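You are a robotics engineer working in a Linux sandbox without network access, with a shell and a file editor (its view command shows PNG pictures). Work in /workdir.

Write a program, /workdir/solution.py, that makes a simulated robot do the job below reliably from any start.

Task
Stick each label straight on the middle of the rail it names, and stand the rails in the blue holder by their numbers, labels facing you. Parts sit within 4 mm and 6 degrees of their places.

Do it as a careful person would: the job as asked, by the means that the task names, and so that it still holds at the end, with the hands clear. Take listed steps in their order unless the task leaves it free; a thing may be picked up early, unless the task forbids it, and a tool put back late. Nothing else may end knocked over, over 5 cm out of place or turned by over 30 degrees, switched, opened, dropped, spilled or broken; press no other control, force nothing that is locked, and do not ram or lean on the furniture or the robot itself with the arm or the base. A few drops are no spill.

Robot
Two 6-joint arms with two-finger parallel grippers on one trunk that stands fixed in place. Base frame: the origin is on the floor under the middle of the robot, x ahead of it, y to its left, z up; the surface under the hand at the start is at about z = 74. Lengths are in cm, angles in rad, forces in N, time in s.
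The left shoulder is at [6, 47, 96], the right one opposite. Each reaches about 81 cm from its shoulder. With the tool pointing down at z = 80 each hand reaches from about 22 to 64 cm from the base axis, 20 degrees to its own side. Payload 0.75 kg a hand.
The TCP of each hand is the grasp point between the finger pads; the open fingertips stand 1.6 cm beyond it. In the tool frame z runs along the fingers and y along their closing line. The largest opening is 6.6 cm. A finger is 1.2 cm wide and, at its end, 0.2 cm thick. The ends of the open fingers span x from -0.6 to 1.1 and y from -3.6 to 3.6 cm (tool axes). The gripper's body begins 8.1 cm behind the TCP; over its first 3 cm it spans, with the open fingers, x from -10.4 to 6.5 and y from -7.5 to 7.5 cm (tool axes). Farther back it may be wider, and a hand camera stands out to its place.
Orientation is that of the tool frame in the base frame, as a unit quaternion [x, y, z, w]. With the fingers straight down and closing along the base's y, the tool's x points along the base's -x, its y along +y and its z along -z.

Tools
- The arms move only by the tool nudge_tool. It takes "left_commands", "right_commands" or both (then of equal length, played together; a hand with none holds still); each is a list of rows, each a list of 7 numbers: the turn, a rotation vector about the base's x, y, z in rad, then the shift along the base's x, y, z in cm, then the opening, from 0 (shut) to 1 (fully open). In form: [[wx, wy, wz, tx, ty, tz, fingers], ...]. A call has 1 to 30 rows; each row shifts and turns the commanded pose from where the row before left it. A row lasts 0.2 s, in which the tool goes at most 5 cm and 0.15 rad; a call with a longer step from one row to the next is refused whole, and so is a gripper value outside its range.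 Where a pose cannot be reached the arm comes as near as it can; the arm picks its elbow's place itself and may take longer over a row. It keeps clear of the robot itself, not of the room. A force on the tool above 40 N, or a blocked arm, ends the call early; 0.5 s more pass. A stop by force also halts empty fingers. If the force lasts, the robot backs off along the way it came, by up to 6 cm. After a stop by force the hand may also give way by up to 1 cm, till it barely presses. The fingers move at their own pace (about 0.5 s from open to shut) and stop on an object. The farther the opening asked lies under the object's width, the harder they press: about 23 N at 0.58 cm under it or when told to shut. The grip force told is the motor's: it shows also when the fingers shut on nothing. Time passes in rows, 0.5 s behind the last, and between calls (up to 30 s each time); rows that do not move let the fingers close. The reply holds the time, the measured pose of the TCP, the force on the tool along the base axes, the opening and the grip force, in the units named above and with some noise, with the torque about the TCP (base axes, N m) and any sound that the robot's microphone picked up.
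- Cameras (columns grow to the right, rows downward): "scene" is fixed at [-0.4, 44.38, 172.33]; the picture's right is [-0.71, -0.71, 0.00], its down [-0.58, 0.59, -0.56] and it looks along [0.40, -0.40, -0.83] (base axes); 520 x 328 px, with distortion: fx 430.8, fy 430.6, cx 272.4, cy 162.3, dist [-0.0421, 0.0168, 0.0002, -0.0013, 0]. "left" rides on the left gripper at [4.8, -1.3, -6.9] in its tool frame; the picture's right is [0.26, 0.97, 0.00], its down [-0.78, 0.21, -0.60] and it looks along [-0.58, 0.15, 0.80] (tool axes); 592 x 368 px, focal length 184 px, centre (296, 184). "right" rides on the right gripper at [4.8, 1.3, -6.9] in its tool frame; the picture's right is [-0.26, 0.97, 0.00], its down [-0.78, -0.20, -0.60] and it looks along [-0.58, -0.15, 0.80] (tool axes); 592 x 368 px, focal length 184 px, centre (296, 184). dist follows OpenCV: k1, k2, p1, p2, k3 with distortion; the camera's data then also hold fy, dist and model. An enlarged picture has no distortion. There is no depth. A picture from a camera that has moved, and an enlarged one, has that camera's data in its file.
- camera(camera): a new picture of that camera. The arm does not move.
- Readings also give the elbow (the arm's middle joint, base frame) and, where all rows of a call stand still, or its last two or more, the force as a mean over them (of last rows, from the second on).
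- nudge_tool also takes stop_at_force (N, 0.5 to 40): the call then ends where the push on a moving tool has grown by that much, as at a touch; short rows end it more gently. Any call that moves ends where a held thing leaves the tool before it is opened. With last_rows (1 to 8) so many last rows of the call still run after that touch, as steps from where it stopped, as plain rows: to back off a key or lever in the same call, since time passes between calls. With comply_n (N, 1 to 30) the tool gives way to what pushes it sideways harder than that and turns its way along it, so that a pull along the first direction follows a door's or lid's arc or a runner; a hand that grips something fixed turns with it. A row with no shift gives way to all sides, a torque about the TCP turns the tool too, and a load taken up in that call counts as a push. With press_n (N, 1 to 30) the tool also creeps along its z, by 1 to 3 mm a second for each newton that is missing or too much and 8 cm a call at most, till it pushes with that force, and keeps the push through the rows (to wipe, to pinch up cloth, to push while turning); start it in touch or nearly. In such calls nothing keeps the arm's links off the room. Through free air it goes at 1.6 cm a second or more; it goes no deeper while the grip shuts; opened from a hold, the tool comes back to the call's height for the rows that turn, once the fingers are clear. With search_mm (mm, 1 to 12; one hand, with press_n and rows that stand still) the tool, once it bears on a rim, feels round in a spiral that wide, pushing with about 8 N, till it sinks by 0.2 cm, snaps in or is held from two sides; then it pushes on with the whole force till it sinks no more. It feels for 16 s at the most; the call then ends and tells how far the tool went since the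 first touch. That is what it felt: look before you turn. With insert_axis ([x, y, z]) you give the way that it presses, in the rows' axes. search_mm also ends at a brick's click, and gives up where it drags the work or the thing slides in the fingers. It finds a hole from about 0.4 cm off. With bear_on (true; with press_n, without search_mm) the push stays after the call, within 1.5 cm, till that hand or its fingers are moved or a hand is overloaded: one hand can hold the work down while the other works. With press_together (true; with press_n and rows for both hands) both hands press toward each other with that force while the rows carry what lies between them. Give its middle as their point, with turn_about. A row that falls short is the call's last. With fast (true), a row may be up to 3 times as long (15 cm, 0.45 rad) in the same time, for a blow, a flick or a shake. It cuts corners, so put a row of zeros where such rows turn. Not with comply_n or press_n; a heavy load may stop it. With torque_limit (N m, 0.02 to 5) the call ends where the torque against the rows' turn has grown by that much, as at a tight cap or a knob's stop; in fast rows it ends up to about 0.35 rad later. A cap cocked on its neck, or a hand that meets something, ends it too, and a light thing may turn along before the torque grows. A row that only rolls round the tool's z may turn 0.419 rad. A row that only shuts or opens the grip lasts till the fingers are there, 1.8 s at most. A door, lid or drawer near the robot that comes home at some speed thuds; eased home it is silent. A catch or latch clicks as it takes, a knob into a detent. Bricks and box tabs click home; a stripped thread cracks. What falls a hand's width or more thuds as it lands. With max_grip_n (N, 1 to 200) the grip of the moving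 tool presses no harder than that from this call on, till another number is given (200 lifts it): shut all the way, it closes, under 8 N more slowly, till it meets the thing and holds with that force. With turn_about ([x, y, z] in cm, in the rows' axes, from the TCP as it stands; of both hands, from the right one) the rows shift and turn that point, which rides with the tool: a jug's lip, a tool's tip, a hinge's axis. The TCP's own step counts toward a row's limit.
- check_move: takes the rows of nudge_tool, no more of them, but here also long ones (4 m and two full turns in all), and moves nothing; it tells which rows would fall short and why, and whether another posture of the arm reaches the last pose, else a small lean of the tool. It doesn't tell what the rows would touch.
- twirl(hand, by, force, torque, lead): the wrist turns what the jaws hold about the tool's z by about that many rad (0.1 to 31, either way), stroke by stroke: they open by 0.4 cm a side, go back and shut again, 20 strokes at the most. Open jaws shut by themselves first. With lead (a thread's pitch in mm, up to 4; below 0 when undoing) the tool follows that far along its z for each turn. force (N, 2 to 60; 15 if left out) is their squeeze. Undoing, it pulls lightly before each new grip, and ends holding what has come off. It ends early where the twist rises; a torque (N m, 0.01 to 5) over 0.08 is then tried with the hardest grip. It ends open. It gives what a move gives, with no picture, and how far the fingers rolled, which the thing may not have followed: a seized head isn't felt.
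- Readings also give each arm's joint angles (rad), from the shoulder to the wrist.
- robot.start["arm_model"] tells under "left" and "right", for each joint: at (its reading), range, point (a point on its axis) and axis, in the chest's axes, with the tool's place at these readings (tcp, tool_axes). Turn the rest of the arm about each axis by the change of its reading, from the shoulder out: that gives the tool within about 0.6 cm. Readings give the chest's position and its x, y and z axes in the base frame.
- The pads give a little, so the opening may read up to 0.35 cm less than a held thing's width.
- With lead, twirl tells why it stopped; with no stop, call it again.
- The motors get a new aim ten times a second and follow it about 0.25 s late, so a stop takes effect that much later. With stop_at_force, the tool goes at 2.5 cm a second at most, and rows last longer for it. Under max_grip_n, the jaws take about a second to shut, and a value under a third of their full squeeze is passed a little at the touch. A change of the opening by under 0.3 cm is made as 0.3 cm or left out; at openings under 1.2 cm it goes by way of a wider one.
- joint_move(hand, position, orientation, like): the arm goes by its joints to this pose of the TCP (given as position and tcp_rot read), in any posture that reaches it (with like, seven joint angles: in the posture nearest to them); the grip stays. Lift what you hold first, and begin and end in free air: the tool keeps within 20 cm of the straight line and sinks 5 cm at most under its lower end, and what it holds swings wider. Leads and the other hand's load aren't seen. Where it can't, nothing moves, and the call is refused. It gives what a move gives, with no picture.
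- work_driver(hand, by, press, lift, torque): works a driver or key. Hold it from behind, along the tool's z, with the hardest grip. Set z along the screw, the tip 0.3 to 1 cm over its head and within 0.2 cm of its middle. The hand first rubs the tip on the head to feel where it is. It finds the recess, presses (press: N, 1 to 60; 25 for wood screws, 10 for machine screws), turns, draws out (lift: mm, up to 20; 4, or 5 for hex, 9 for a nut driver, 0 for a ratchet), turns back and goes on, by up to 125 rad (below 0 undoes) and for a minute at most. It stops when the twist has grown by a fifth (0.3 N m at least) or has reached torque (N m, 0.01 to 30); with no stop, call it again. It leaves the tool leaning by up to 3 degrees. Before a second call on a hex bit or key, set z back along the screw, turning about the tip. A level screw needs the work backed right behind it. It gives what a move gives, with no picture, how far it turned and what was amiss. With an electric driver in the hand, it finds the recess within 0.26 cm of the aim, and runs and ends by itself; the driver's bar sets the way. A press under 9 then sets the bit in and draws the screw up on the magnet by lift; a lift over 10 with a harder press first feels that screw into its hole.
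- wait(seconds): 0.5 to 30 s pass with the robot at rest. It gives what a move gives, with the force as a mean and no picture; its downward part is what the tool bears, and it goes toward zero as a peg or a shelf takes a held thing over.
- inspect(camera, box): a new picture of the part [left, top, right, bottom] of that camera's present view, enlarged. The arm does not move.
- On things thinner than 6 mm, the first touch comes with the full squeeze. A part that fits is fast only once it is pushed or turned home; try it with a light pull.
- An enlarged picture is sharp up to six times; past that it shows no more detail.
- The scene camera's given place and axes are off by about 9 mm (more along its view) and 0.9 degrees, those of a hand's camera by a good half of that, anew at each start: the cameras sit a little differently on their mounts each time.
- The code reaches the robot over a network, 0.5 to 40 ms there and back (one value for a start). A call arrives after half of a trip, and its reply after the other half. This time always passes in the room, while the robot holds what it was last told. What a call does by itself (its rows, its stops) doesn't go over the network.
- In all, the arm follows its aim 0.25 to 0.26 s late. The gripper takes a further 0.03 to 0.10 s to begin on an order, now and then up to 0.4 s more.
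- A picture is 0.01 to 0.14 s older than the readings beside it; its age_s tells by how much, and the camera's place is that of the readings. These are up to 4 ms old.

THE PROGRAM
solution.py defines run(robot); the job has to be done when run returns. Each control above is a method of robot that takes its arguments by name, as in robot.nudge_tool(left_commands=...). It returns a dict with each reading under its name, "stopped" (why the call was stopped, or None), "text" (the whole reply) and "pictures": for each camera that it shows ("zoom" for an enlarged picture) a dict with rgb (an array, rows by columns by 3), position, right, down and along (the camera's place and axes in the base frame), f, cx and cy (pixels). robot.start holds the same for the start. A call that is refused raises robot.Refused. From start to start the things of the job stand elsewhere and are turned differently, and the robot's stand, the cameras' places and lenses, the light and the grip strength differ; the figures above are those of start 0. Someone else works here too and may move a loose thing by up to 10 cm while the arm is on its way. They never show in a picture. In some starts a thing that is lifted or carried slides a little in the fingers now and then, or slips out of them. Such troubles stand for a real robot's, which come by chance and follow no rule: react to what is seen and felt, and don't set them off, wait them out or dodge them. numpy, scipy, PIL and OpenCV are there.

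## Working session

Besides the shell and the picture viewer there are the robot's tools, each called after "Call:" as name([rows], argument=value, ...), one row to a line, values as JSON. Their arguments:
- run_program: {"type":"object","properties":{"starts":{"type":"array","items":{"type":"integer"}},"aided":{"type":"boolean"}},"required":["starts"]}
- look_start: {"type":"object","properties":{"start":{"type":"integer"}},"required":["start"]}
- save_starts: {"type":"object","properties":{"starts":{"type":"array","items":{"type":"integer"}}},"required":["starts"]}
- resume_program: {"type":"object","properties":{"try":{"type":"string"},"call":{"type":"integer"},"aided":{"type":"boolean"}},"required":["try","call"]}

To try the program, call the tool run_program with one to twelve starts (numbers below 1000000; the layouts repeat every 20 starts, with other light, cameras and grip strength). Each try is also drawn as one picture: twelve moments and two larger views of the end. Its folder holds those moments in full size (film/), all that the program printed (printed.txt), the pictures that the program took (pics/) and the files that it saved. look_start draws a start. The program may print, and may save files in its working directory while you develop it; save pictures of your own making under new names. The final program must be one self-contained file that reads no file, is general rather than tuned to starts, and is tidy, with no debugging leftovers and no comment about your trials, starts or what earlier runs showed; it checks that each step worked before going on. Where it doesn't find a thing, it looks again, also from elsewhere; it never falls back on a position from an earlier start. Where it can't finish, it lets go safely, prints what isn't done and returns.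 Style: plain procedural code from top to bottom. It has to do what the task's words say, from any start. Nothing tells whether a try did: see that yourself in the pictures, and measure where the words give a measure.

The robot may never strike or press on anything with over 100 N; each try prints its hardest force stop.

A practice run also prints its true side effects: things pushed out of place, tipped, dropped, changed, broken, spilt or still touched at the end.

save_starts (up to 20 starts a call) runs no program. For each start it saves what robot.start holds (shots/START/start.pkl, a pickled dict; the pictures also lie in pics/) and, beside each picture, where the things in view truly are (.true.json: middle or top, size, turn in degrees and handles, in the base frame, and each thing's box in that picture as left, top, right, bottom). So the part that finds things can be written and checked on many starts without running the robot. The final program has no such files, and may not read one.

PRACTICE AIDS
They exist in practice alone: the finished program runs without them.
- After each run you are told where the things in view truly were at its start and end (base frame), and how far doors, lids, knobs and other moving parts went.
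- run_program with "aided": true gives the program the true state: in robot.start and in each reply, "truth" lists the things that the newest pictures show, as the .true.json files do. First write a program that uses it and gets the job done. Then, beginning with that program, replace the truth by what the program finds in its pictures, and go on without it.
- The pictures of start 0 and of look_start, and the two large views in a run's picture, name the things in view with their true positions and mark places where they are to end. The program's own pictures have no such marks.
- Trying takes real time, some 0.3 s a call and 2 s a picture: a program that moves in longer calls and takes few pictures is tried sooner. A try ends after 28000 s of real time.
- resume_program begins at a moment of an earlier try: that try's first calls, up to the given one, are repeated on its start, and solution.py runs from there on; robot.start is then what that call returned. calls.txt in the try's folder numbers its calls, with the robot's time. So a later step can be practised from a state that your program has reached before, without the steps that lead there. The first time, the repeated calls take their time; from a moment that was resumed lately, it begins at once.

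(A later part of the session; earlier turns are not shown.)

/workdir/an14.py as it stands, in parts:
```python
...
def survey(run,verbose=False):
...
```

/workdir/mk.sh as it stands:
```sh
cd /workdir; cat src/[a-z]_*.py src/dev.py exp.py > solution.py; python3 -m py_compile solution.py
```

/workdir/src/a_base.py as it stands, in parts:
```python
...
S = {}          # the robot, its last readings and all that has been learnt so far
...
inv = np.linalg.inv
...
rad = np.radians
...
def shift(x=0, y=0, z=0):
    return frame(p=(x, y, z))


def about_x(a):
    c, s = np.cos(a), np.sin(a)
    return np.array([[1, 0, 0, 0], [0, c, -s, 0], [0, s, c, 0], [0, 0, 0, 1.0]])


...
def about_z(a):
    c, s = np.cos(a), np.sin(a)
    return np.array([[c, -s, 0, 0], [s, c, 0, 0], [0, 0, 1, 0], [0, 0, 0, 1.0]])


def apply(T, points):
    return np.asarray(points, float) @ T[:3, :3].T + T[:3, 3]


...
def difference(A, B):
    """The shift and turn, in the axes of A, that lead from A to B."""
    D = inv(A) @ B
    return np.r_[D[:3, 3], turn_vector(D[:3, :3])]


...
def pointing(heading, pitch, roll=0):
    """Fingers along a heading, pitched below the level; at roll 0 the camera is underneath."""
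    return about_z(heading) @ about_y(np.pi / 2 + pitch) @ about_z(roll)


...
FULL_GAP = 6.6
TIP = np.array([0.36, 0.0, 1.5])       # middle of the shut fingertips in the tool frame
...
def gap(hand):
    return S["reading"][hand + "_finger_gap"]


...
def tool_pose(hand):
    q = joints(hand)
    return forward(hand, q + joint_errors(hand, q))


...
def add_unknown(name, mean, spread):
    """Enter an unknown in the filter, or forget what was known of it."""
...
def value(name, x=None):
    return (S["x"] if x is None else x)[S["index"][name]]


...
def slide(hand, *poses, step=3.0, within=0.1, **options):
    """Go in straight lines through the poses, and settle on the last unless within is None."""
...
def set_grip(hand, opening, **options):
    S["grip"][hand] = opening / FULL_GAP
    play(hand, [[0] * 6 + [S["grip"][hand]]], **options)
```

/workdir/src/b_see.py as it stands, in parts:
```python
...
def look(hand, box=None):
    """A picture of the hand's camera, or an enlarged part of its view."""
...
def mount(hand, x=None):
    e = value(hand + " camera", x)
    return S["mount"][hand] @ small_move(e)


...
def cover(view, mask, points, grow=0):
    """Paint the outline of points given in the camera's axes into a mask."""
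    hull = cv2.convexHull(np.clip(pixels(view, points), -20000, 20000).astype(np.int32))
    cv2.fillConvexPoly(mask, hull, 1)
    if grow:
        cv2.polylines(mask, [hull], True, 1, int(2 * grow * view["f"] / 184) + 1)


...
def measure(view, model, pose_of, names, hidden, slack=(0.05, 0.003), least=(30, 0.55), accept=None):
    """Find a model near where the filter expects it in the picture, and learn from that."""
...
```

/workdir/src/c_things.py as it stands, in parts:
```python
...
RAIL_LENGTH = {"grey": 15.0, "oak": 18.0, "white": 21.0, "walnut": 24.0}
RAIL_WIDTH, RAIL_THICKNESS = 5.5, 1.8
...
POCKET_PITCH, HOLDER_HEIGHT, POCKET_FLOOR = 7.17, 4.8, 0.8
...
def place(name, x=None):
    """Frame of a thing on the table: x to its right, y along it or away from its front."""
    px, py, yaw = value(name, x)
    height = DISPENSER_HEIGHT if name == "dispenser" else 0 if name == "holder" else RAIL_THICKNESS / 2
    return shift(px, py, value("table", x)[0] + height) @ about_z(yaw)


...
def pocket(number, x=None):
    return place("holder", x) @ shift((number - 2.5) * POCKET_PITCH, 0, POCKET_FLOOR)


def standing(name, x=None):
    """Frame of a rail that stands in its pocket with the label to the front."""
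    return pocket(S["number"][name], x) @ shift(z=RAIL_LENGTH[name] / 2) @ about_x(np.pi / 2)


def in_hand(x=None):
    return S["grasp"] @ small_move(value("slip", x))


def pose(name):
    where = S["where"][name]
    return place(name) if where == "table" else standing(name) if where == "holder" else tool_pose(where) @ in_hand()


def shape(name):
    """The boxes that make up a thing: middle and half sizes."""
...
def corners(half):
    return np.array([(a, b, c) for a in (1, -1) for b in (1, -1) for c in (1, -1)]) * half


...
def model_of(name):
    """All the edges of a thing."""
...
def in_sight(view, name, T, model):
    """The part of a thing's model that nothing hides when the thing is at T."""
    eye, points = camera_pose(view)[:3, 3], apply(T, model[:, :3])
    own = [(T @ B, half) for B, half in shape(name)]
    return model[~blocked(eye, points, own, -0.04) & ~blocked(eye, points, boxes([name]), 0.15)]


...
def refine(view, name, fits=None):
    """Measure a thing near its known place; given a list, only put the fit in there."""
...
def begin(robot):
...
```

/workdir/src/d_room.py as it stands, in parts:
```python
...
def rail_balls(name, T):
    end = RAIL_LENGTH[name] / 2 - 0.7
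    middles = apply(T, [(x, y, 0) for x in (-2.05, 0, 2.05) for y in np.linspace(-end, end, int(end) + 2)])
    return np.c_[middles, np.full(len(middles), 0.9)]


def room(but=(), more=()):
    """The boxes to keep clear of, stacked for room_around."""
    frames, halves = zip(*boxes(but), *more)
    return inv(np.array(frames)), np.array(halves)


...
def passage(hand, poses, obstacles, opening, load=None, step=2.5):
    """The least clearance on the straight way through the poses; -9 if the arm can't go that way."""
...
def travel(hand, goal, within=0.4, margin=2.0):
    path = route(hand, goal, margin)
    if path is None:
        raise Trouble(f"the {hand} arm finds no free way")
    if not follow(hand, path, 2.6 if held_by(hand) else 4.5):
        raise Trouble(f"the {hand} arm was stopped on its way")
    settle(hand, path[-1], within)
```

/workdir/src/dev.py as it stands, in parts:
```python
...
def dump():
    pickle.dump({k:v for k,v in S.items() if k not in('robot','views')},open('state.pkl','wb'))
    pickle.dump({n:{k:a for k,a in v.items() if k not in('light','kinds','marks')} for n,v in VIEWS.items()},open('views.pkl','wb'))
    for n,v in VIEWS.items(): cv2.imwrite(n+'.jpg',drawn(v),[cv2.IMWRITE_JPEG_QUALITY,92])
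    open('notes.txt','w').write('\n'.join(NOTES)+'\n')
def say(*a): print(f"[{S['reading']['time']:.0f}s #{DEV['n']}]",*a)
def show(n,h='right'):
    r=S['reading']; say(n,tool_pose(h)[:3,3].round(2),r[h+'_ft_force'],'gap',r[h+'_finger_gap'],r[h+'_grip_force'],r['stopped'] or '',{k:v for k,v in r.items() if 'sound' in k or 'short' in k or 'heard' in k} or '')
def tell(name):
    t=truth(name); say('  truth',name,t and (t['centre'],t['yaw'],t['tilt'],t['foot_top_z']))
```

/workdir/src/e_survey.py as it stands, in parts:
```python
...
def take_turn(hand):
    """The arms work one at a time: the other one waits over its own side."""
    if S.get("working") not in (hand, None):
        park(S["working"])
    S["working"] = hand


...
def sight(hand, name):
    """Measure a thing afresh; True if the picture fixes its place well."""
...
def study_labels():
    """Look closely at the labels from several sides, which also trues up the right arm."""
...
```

```bash
cd /workdir; cat > src/f_plan.py <<'EOF'


# ---------------------------------------------------------------- planning

UP = shift(z=5)
ENOUGH = 0.6        # the least clearance of a planned move that the cameras guide


def grasp_pose(along, pitch, roll=0):
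    """The tool in a rail's frame, across its width and leaning toward its lower end."""
    return shift(y=along) @ pointing(-np.pi / 2, rad(pitch), roll) @ shift(*-TIP)


def raising(name, T, twist):
    """Poses of a rail that is tipped up over its lower end, turned by twist and lifted."""
    hinge = shift(0, -RAIL_LENGTH[name] / 2, -RAIL_THICKNESS / 2)
    return [shift(z=0.25 * min(a / 20, 1) + max(a - 70, 0) / 10) @ T @ hinge @ about_z(twist * a / 90)
            @ about_x(rad(a)) @ inv(hinge) for a in range(0, 91, 10)]


def over_pocket(name, height):
    """An upright rail with its lower end this high over the holder's top."""
    return shift(z=HOLDER_HEIGHT - POCKET_FLOOR + height) @ standing(name)


def way_to_holder(name, T, twist):
    upright = raising(name, T, twist)[-1]
    return [upright, shift(z=over_pocket(name, 2.5)[2, 3] - upright[2, 3]) @ upright, over_pocket(name, 2.5)]


def end_grasps(name):
    """The hands and grasps with which the rail can be put in its pocket."""
    found, obstacles = [], room([name])
    for hand, pitch in product(("right", "left"), (65, 55, 75, 85)):
        G = grasp_pose(RAIL_LENGTH[name] / 2 - 1.6, pitch)
        seated = standing(name) @ G
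        if passage(hand, [over_pocket(name, 2.5) @ G, seated, seated @ shift(z=-4)], obstacles, 6.2) > 0.1:
            found.append((hand, G))
    return found


def plan_standing(name, T, grasps):
    """Hand, grasp and twist that take a rail lying at T to its pocket; None if there are none."""
    obstacles = room([name])
    for hand, G in grasps:
        if passage(hand, [UP @ T @ G, T @ G], obstacles, FULL_GAP) < ENOUGH:
            continue
        load = rail_balls(name, inv(G))
        for twist in rad((0, 40, -40, 80, -80)):
            poses = [R @ G for R in raising(name, T, twist)[1:-1] + way_to_holder(name, T, twist)]
            if passage(hand, [T @ G] + poses, obstacles, RAIL_WIDTH, load, 4) > 0.4:
                return hand, G, twist
    return None
EOF
cat > src/g_rails.py <<'EOF'


# ---------------------------------------------------------------- handling the rails

def holds_rail(hand):
    return abs(gap(hand) - RAIL_WIDTH) < 0.35


def sight_held(hand, name):
    """Measure how the rail lies in the hand."""
    i = S["index"]["slip"]
    S["P"][i, i] += np.diag(np.square((0.03, 0.25, 0.15, 0.03, 0.005, 0.008)))
    view = look(hand)
    return measure(view, in_sight(view, name, pose(name), model_of(name)), lambda x: inv(mount(hand, x)) @ in_hand(x),
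                   ["slip", hand + " camera"], view["hidden"], least=(40, 0.5)), view


def take(hand, name, G):
    take_turn(hand)
    set_grip(hand, FULL_GAP)
    travel(hand, UP @ place(name) @ G)
    say(sight(hand, name))
    slide(hand, shift(z=2.2) @ place(name) @ G)
    say(sight(hand, name))
    slide(hand, place(name) @ G, within=0.15)
    S["grasp"] = inv(G)
    set_grip(hand, 0)
    show("shut", hand)
    S["where"][name] = hand
    add_unknown("slip", np.zeros(6), (0.05, 0.2, 0.2, 0.02, 0.01, 0.01))


def stand(name, plan):
    hand, G, twist = plan
    take(hand, name, G)
    T = place(name)
    say(sight_held(hand, name)[0], value("slip"))
    slide(hand, *[R @ G for R in raising(name, T, twist)[1:]], step=2.0, within=None)
    say(sight_held(hand, name)[0], value("slip")); tell(name + " rail")
    slide(hand, *[R @ inv(in_hand()) for R in way_to_holder(name, T, twist)[1:]], step=2.0, within=0.2)
    for height in (1.5, 0.6, -0.6, -2, -3.5, -4.1):
        ok, view = sight_held(hand, name)
        cover(view, view["hidden"], apply(inv(mount(hand)) @ in_hand(), corners(shape(name)[0][1])), 2)
        say(ok, value("slip"), refine(view, "holder"), difference(standing(name), pose(name)))
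        slide(hand, over_pocket(name, height) @ inv(in_hand()), step=1.0, within=0.1 if height > 0 else None)
        show(f"h {height}", hand); tell(name + " rail")
    set_grip(hand, 6.3)
    S["where"][name] = "holder"
    slide(hand, tool_pose(hand) @ shift(z=-4), within=None)
    look(hand); tell(name + " rail"); say(standing(name)[:3, 3])
EOF
cat > exp.py <<'EOF'
def run(robot):
    begin(robot)
    try:
        survey(); study_labels()
        for name in ('grey','walnut'):
            gs=end_grasps(name); say(name,[(h,round(np.degrees(np.arcsin(-G[2,2])))) for h,G in gs])
            for f in (0,np.pi):
                plan=plan_standing(name,place(name)@about_z(f),gs)
                if plan: break
            if not plan: say('no plan'); continue
            value(name)[2]+=f; say(plan[0],plan[2]); stand(name,plan)
    finally: dump()
EOF
bash mk.sh
```

```text
(no output)
```

Call:
run_program(starts=[37], aided=true)

```text
start 37: the program ran to its end; ended at 139 s after 99 calls; force stops 0; side effects: none; picture: runs/020_start37/film.png
truly, at the start (base frame, cm): walnut rail middle [44.0, -0.3, 74.9], turned -93.0 degrees; walnut rail label middle [43.3, -61.5, 81.6], turned -107.0 degrees; white rail middle [48.3, 25.1, 74.9], turned 67.0 degrees; white rail label middle [46.9, -50.1, 81.6], turned -107.0 degrees; oak rail middle [37.7, 7.9, 74.9], turned -87.0 degrees; oak rail label middle [41.6, -67.3, 81.6], turned -107.0 degrees; grey rail middle [34.4, -21.7, 74.9], turned 1.0 degrees; grey rail label middle [45.1, -55.8, 81.6], turned -107.0 degrees; labelling leaflet middle [68.9, -11.1, 87.3], turned -88.0 degrees
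truly, at the end (base frame, cm): walnut rail middle [44.0, -0.3, 74.9], turned -93.0 degrees; walnut rail label middle [43.3, -61.5, 81.6], turned -107.0 degrees; white rail middle [48.3, 25.1, 74.9], turned 67.0 degrees; white rail label middle [46.9, -50.1, 81.6], turned -107.0 degrees; oak rail middle [37.7, 7.9, 74.9], turned -87.0 degrees; oak rail label middle [41.6, -67.3, 81.6], turned -107.0 degrees; grey rail middle [47.0, -33.8, 82.3], turned 90.0 degrees; grey rail label middle [45.1, -55.8, 81.6], turned -107.0 degrees; part label dispenser middle [48.2, -59.9, 77.7], turned -107.0 degrees; labelling leaflet middle [68.9, -11.1, 87.3], turned -88.0 degrees
[93s #21] [[0.6, 1.2, 0.1, 1.0], [0.0, 2.6, 1.5, 1.4], [1.9, 2.8, 3.4, 0.3], [2.7, 0.2, 2.6, 1.9]] [[-0.3, -0.8, -0.6, 0.0], [0.0, 0.1, -0.2, -1.2], [-2.0, -0.8, -0.3, -0.3], [-0.1, -0.4, -1.0, -0.7]] {'white': 2, 'grey': 4, 'walnut': 1, 'oak': 3}
[93s #21] grey [('right', 65), ('right', 55), ('right', 75), ('right', 85)]
[93s #21] right 0.6981317007977318
[104s #22] True
[108s #23] True
[110s #23] shut [ 34.77 -27.43  76.29] [-4.0, -2.2, 5.4] gap 5.43 33.3  
[110s #24] True [ 0.001  0.046  0.338 -0.019  0.003  0.008]
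[115s #25] True [-0.005 -0.11   0.21  -0.028  0.001  0.023]
[115s #25]   truth grey rail ([33.2, -13.1, 83.2], 42.0, 88, [75.6, 90.9])
[122s #26] True [-0.016 -0.163  0.202 -0.033 -0.     0.026] True [-0.027  6.606 -0.109  0.001 -0.003  0.005]
[123s #26] h 1.5 [ 45.55 -33.59  93.92] [0.9, 0.4, 2.8] gap 5.43 32.9  
[123s #26]   truth grey rail ([47.0, -33.8, 87.9], 90.0, 91, [80.4, 95.4])
[123s #27] True [-0.023 -0.141  0.208 -0.032 -0.003  0.027] True [-0.042  5.45  -0.014  0.003  0.001  0.001]
[127s #27] h 0.6 [ 45.5  -33.55  92.99] [-0.4, 0.0, -5.7] gap 5.43 33.5  
[127s #27]   truth grey rail ([46.9, -33.8, 86.9], 90.0, 90, [79.4, 94.4])
[127s #28] True [-0.026 -0.149  0.205 -0.032 -0.004  0.027] True [-0.08   4.502  0.045 -0.001  0.003  0.002]
[129s #28] h -0.6 [ 45.47 -33.75  91.9 ] [1.2, 1.0, 2.6] gap 5.43 32.7  
[129s #28]   truth grey rail ([46.9, -34.0, 85.9], 90.0, 91, [78.4, 93.4])
[129s #29] True [-0.029 -0.151  0.202 -0.031 -0.004  0.027] True [0.119 3.413 0.045 0.002 0.002 0.002]
[131s #29] h -2 [ 45.59 -33.69  90.6 ] [0.3, 0.3, 2.4] gap 5.43 32.4  
[131s #29]   truth grey rail ([47.0, -33.9, 84.5], 90.0, 90, [77.0, 92.1])
[131s #30] True [-0.03  -0.153  0.243 -0.039 -0.003  0.027] True [ 0.077  2.111 -0.064 -0.    -0.004  0.003]
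[133s #30] h -3.5 [ 45.44 -33.55  89.01] [0.9, 1.4, 1.3] gap 5.43 33.1  
[133s #30]   truth grey rail ([46.9, -33.7, 82.9], 90.0, 91, [75.4, 90.5])
[133s #31] True [-0.029 -0.142  0.253 -0.039 -0.004  0.028] True [-0.124  0.527  0.077  0.002  0.002 -0.003]
[135s #31] h -4.1 [ 45.45 -33.6   88.38] [-3.4, -1.6, 1.9] gap 5.43 32.9  
[135s #31]   truth grey rail ([46.9, -33.9, 82.3], 90.0, 91, [74.8, 89.8])
[138s #32]   truth grey rail ([47.0, -33.8, 82.3], 90.0, 90, [74.8, 89.8])
[138s #32] [ 47.034 -33.422  82.191]
[138s #32] walnut [('right', 65), ('right', 55), ('right', 75), ('right', 85)]
[138s #32] no plan
```

```bash
cd /workdir && ls && ls src src_old && wc -l src/*.py && cat mk.sh && cat src/a_base.py
```

```text
__pycache__
an1.py
an10.py
an11.py
an12.py
an13.py
an14.py
an15.py
an2.py
an3.py
an4.py
an5.py
an6.py
an7.py
an8.py
an9.py
cal17.pkl
exp.py
fing.pkl
fitfk.py
last.sh
lib0.py
mk.sh
obs.pkl
off.py
pics
runs
shots
solution.py
src
src_old
start0
tools_montage.py
v
vis0.py
src:
a_base.py
b_see.py
c_things.py
d_room.py
dev.py
e_survey.py
f_plan.py
g_rails.py

src_old:
a_base.py
b_see.py
dev.py
  279 src/a_base.py
  187 src/b_see.py
  258 src/c_things.py
  137 src/d_room.py
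   38 src/dev.py
  162 src/e_survey.py
   53 src/f_plan.py
   50 src/g_rails.py
 1164 total
cd /workdir; cat src/[a-z]_*.py src/dev.py exp.py > solution.py; python3 -m py_compile solution.py
"""Label the four rails and stand them in the blue holder.

Lengths are in cm and poses are 4 x 4 matrices in the base frame.  The arms' readings are off by
some degrees, so one Kalman filter learns each arm's joint offsets and camera mount together with
the places of the things, from the edges that the hand cameras see.
"""
from itertools import permutations, product

import cv2
import numpy as np

S = {}          # the robot, its last readings and all that has been learnt so far
HANDS = ("left", "right")


class Trouble(Exception):
    """A step did not work."""


# ---------------------------------------------------------------- geometry

inv = np.linalg.inv
norm = np.linalg.norm
rad = np.radians


def unit(v):
    return np.array(v, float) / norm(v)


def wrap(angle):
    return (angle + np.pi) % (2 * np.pi) - np.pi


def turn(vector):
    return cv2.Rodrigues(np.array(vector, float))[0]


def turn_vector(R):
    v = np.array([R[2, 1] - R[1, 2], R[0, 2] - R[2, 0], R[1, 0] - R[0, 1]]) / 2
    sine, cosine = norm(v), (np.trace(R) - 1) / 2
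    if cosine < -0.99:
        return cv2.Rodrigues(R)[0].ravel()
    return v * (np.arctan2(sine, cosine) / sine if sine > 1e-9 else 1)


def frame(R=np.eye(3), p=(0, 0, 0)):
    T = np.eye(4)
    T[:3, :3], T[:3, 3] = R, p
    return T


def shift(x=0, y=0, z=0):
    return frame(p=(x, y, z))


def about_x(a):
    c, s = np.cos(a), np.sin(a)
    return np.array([[1, 0, 0, 0], [0, c, -s, 0], [0, s, c, 0], [0, 0, 0, 1.0]])


def about_y(a):
    c, s = np.cos(a), np.sin(a)
    return np.array([[c, 0, s, 0], [0, 1, 0, 0], [-s, 0, c, 0], [0, 0, 0, 1.0]])


def about_z(a):
    c, s = np.cos(a), np.sin(a)
    return np.array([[c, -s, 0, 0], [s, c, 0, 0], [0, 0, 1, 0], [0, 0, 0, 1.0]])


def apply(T, points):
    return np.asarray(points, float) @ T[:3, :3].T + T[:3, 3]


def small_move(d):
    return frame(turn(d[3:]), d[:3])


def difference(A, B):
    """The shift and turn, in the axes of A, that lead from A to B."""
    D = inv(A) @ B
    return np.r_[D[:3, 3], turn_vector(D[:3, :3])]


def between(A, B, share):
    return A @ small_move(difference(A, B) * share)


def pointing(heading, pitch, roll=0):
    """Fingers along a heading, pitched below the level; at roll 0 the camera is underneath."""
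    return about_z(heading) @ about_y(np.pi / 2 + pitch) @ about_z(roll)


def yaw_of(v):
    return np.arctan2(v[1], v[0])


# ---------------------------------------------------------------- the arms

SHOULDER = {"left": np.array([6.0, 47.0, 96.0]), "right": np.array([6.0, -47.0, 96.0])}
UPPER_ARM, ELBOW_BEND, FOREARM, HAND = 30.585, 0.19595, 30.0, 19.97
JOINT_RANGE = np.array([[-3.05, -1.81, 0.04, -3.05, -1.83, -3.05], [3.05, 1.22, 3.1, 3.05, 2.19, 3.05]])
FRICTION_LAG = np.array([0.0025, 0.011, 0.0075, 0.004, 0.006, 0.003])
FULL_GAP = 6.6
TIP = np.array([0.36, 0.0, 1.5])       # middle of the shut fingertips in the tool frame


def forward(hand, q):
    a, b = q[1] + ELBOW_BEND, q[1] + q[2]
    wrist = shift(UPPER_ARM * np.sin(a) + FOREARM * np.sin(b), 0, UPPER_ARM * np.cos(a) + FOREARM * np.cos(b))
    return (shift(*SHOULDER[hand]) @ about_z(q[0]) @ wrist @ about_y(b) @ about_z(q[3])
            @ about_y(q[4]) @ about_z(q[5]) @ shift(z=HAND))


def inverse(hand, T):
    """Joint angles with the elbow up and the wrist bent down; None where the arm is too short."""
    wrist = T[:3, 3] - HAND * T[:3, 2] - SHOULDER[hand]
    d = norm(wrist)
    if not 2 < d < UPPER_ARM + FOREARM - 0.01:
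        return None
    waist, lean = yaw_of(wrist), np.arccos(wrist[2] / d)
    a = lean - np.arccos((UPPER_ARM ** 2 + d * d - FOREARM ** 2) / (2 * UPPER_ARM * d))
    b = lean + np.arccos((FOREARM ** 2 + d * d - UPPER_ARM ** 2) / (2 * FOREARM * d))
    M = (about_z(waist) @ about_y(b)).T[:3, :3] @ T[:3, :3]
    return np.array([waist, a - ELBOW_BEND, b - a + ELBOW_BEND, np.arctan2(M[1, 2], M[0, 2]),
                     np.arccos(np.clip(M[2, 2], -1, 1)), np.arctan2(M[2, 1], -M[2, 0])])


def joints(hand):
    q = np.array(S["reading"][hand + "_joint angles"])[[0, 1, 3, 4, 5, 6]]
    return q * [-1, 1, 1, -1, 1, -1] if hand == "left" else q


def gap(hand):
    return S["reading"][hand + "_finger_gap"]


def joint_errors(hand, q, x=None):
    """True minus read joint angles: fixed offsets, and a sag that grows with the reach."""
    e = value(hand, x)
    a, b = np.sin(q[1] + ELBOW_BEND), np.sin(q[1] + q[2])
    return e[:6] + [0, e[6] * (a + b - 1.2), e[7] * (b - 0.9), 0, 0, 0]


def tool_pose(hand):
    q = joints(hand)
    return forward(hand, q + joint_errors(hand, q))


def joints_for(hand, T):
    """What the joints have to read for the tool to be truly at T; None if out of reach."""
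    q = inverse(hand, T)
    if q is None:
        return None
    q = q - joint_errors(hand, q)
    return q if (q > JOINT_RANGE[0]).all() and (q < JOINT_RANGE[1]).all() else None


# ---------------------------------------------------------------- the filter

def add_unknown(name, mean, spread):
    """Enter an unknown in the filter, or forget what was known of it."""
    if name not in S["index"]:
        n = len(S["x"])
        S["index"][name] = slice(n, n + len(mean))
        S["x"], S["P"] = np.pad(S["x"], (0, len(mean))), np.pad(S["P"], (0, len(mean)))
    i = S["index"][name]
    S["x"][i] = mean
    S["P"][i, :] = S["P"][:, i] = 0
    S["P"][i, i] = np.diag(np.square(spread))


def value(name, x=None):
    return (S["x"] if x is None else x)[S["index"][name]]


def sensitivity(pose_of, names, x):
    """The pose that the state x stands for, and how it changes with the named unknowns."""
    T, H = pose_of(x), np.zeros((6, len(x)))
    for name in names:
        for k in range(S["index"][name].start, S["index"][name].stop):
            nudged = x.copy()
            nudged[k] += 1e-4
            H[:, k] = difference(T, pose_of(nudged)) / 1e-4
    return T, H


def learn(pose_of, names, seen, noise):
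    """An iterated Kalman update from a seen pose; one too far from the expected is left out."""
    x = S["x"]
    for _ in range(3):
        expected, H = sensitivity(pose_of, names, x)
        residual = difference(expected, seen) + H @ (x - S["x"])
        weight = inv(H @ S["P"] @ H.T + noise)
        gain = S["P"] @ H.T @ weight
        x = S["x"] + gain @ residual
    if not residual @ weight @ residual < 45:
        return False
    P = S["P"] - gain @ H @ S["P"]
    S["x"], S["P"] = x, (P + P.T) / 2
    return True


# ---------------------------------------------------------------- moving

def play(hand, rows, **options):
    for k in range(0, len(rows), 30):
        part = [[float(v) for v in row] for row in rows[k:k + 30]]
        S["reading"] = S["robot"].nudge_tool(**{hand + "_commands": part}, **options)
        if S["reading"]["stopped"]:
            return False
    return True


def rows_along(hand, path, step=4.5):
    """Rows that follow a path of joint angles."""
    rows = []
    for q0, q1 in zip(path, path[1:]):
        for n in range(1, 200):
            poses = [forward(hand, q0 + (q1 - q0) * k / n) for k in range(n + 1)]
            part = np.array([np.r_[turn_vector(B[:3, :3] @ A[:3, :3].T), B[:3, 3] - A[:3, 3], S["grip"][hand]]
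                             for A, B in zip(poses, poses[1:])])
            if (norm(part[:, :3], axis=1).max() < 0.14 and norm(part[:, 3:6], axis=1).max() < step
                    and np.abs(q1 - q0).max() / n < 0.2):
                break
        rows += list(part)
    return rows


def follow(hand, path, step=4.5, **options):
    """Lead the joints along a path; each one's command runs ahead by what friction holds back."""
    start, lag, before = joints(hand), S["lag"][hand], S["lead"][hand]
    commands, last = [start + before], start
    for q in path:
        moves = np.abs(q - last) > 0.0016
        lead = 0.85 * lag * np.sign(q - last) * moves
        last = np.where(moves, q, last)
        commands.append(last + lead)
    done = play(hand, rows_along(hand, commands, step), **options)
    S["lead"][hand] = np.clip(commands[-1] - joints(hand), -lag, lag) if done else np.zeros(6)
    return done


def settle(hand, q, within=0.1, tries=8):
    """Each move ends a little off by chance: try again till the tool is near enough."""
    for k in range(tries):
        d = difference(forward(hand, joints(hand)), forward(hand, q))
        if norm(d[:3]) < within * (1 + k / tries) and norm(d[3:]) < 0.01 + within / 15:
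            break
        follow(hand, [q])


def line(hand, poses, step=3.0):
    """Joint path on which the tool goes straight from pose to pose; None if it can't."""
    path = []
    for A, B in zip(poses, poses[1:]):
        d = difference(A, B)
        n = int(max(norm(d[:3]) / step, norm(d[3:]) / 0.12)) + 1
        path += [joints_for(hand, between(A, B, k / n)) for k in range(1, n + 1)]
    if any(q is None for q in path) or (len(path) > 1 and np.abs(np.diff(path, axis=0)).max() > 1):
        return None
    return path


def slide(hand, *poses, step=3.0, within=0.1, **options):
    """Go in straight lines through the poses, and settle on the last unless within is None."""
    path = line(hand, [tool_pose(hand), *poses], step)
    if path is None:
        raise Trouble(f"the {hand} arm can't reach")
    done = follow(hand, path, **options)
    if done and within:
        settle(hand, path[-1], within)
    return done


def set_grip(hand, opening, **options):
    S["grip"][hand] = opening / FULL_GAP
    play(hand, [[0] * 6 + [S["grip"][hand]]], **options)
```

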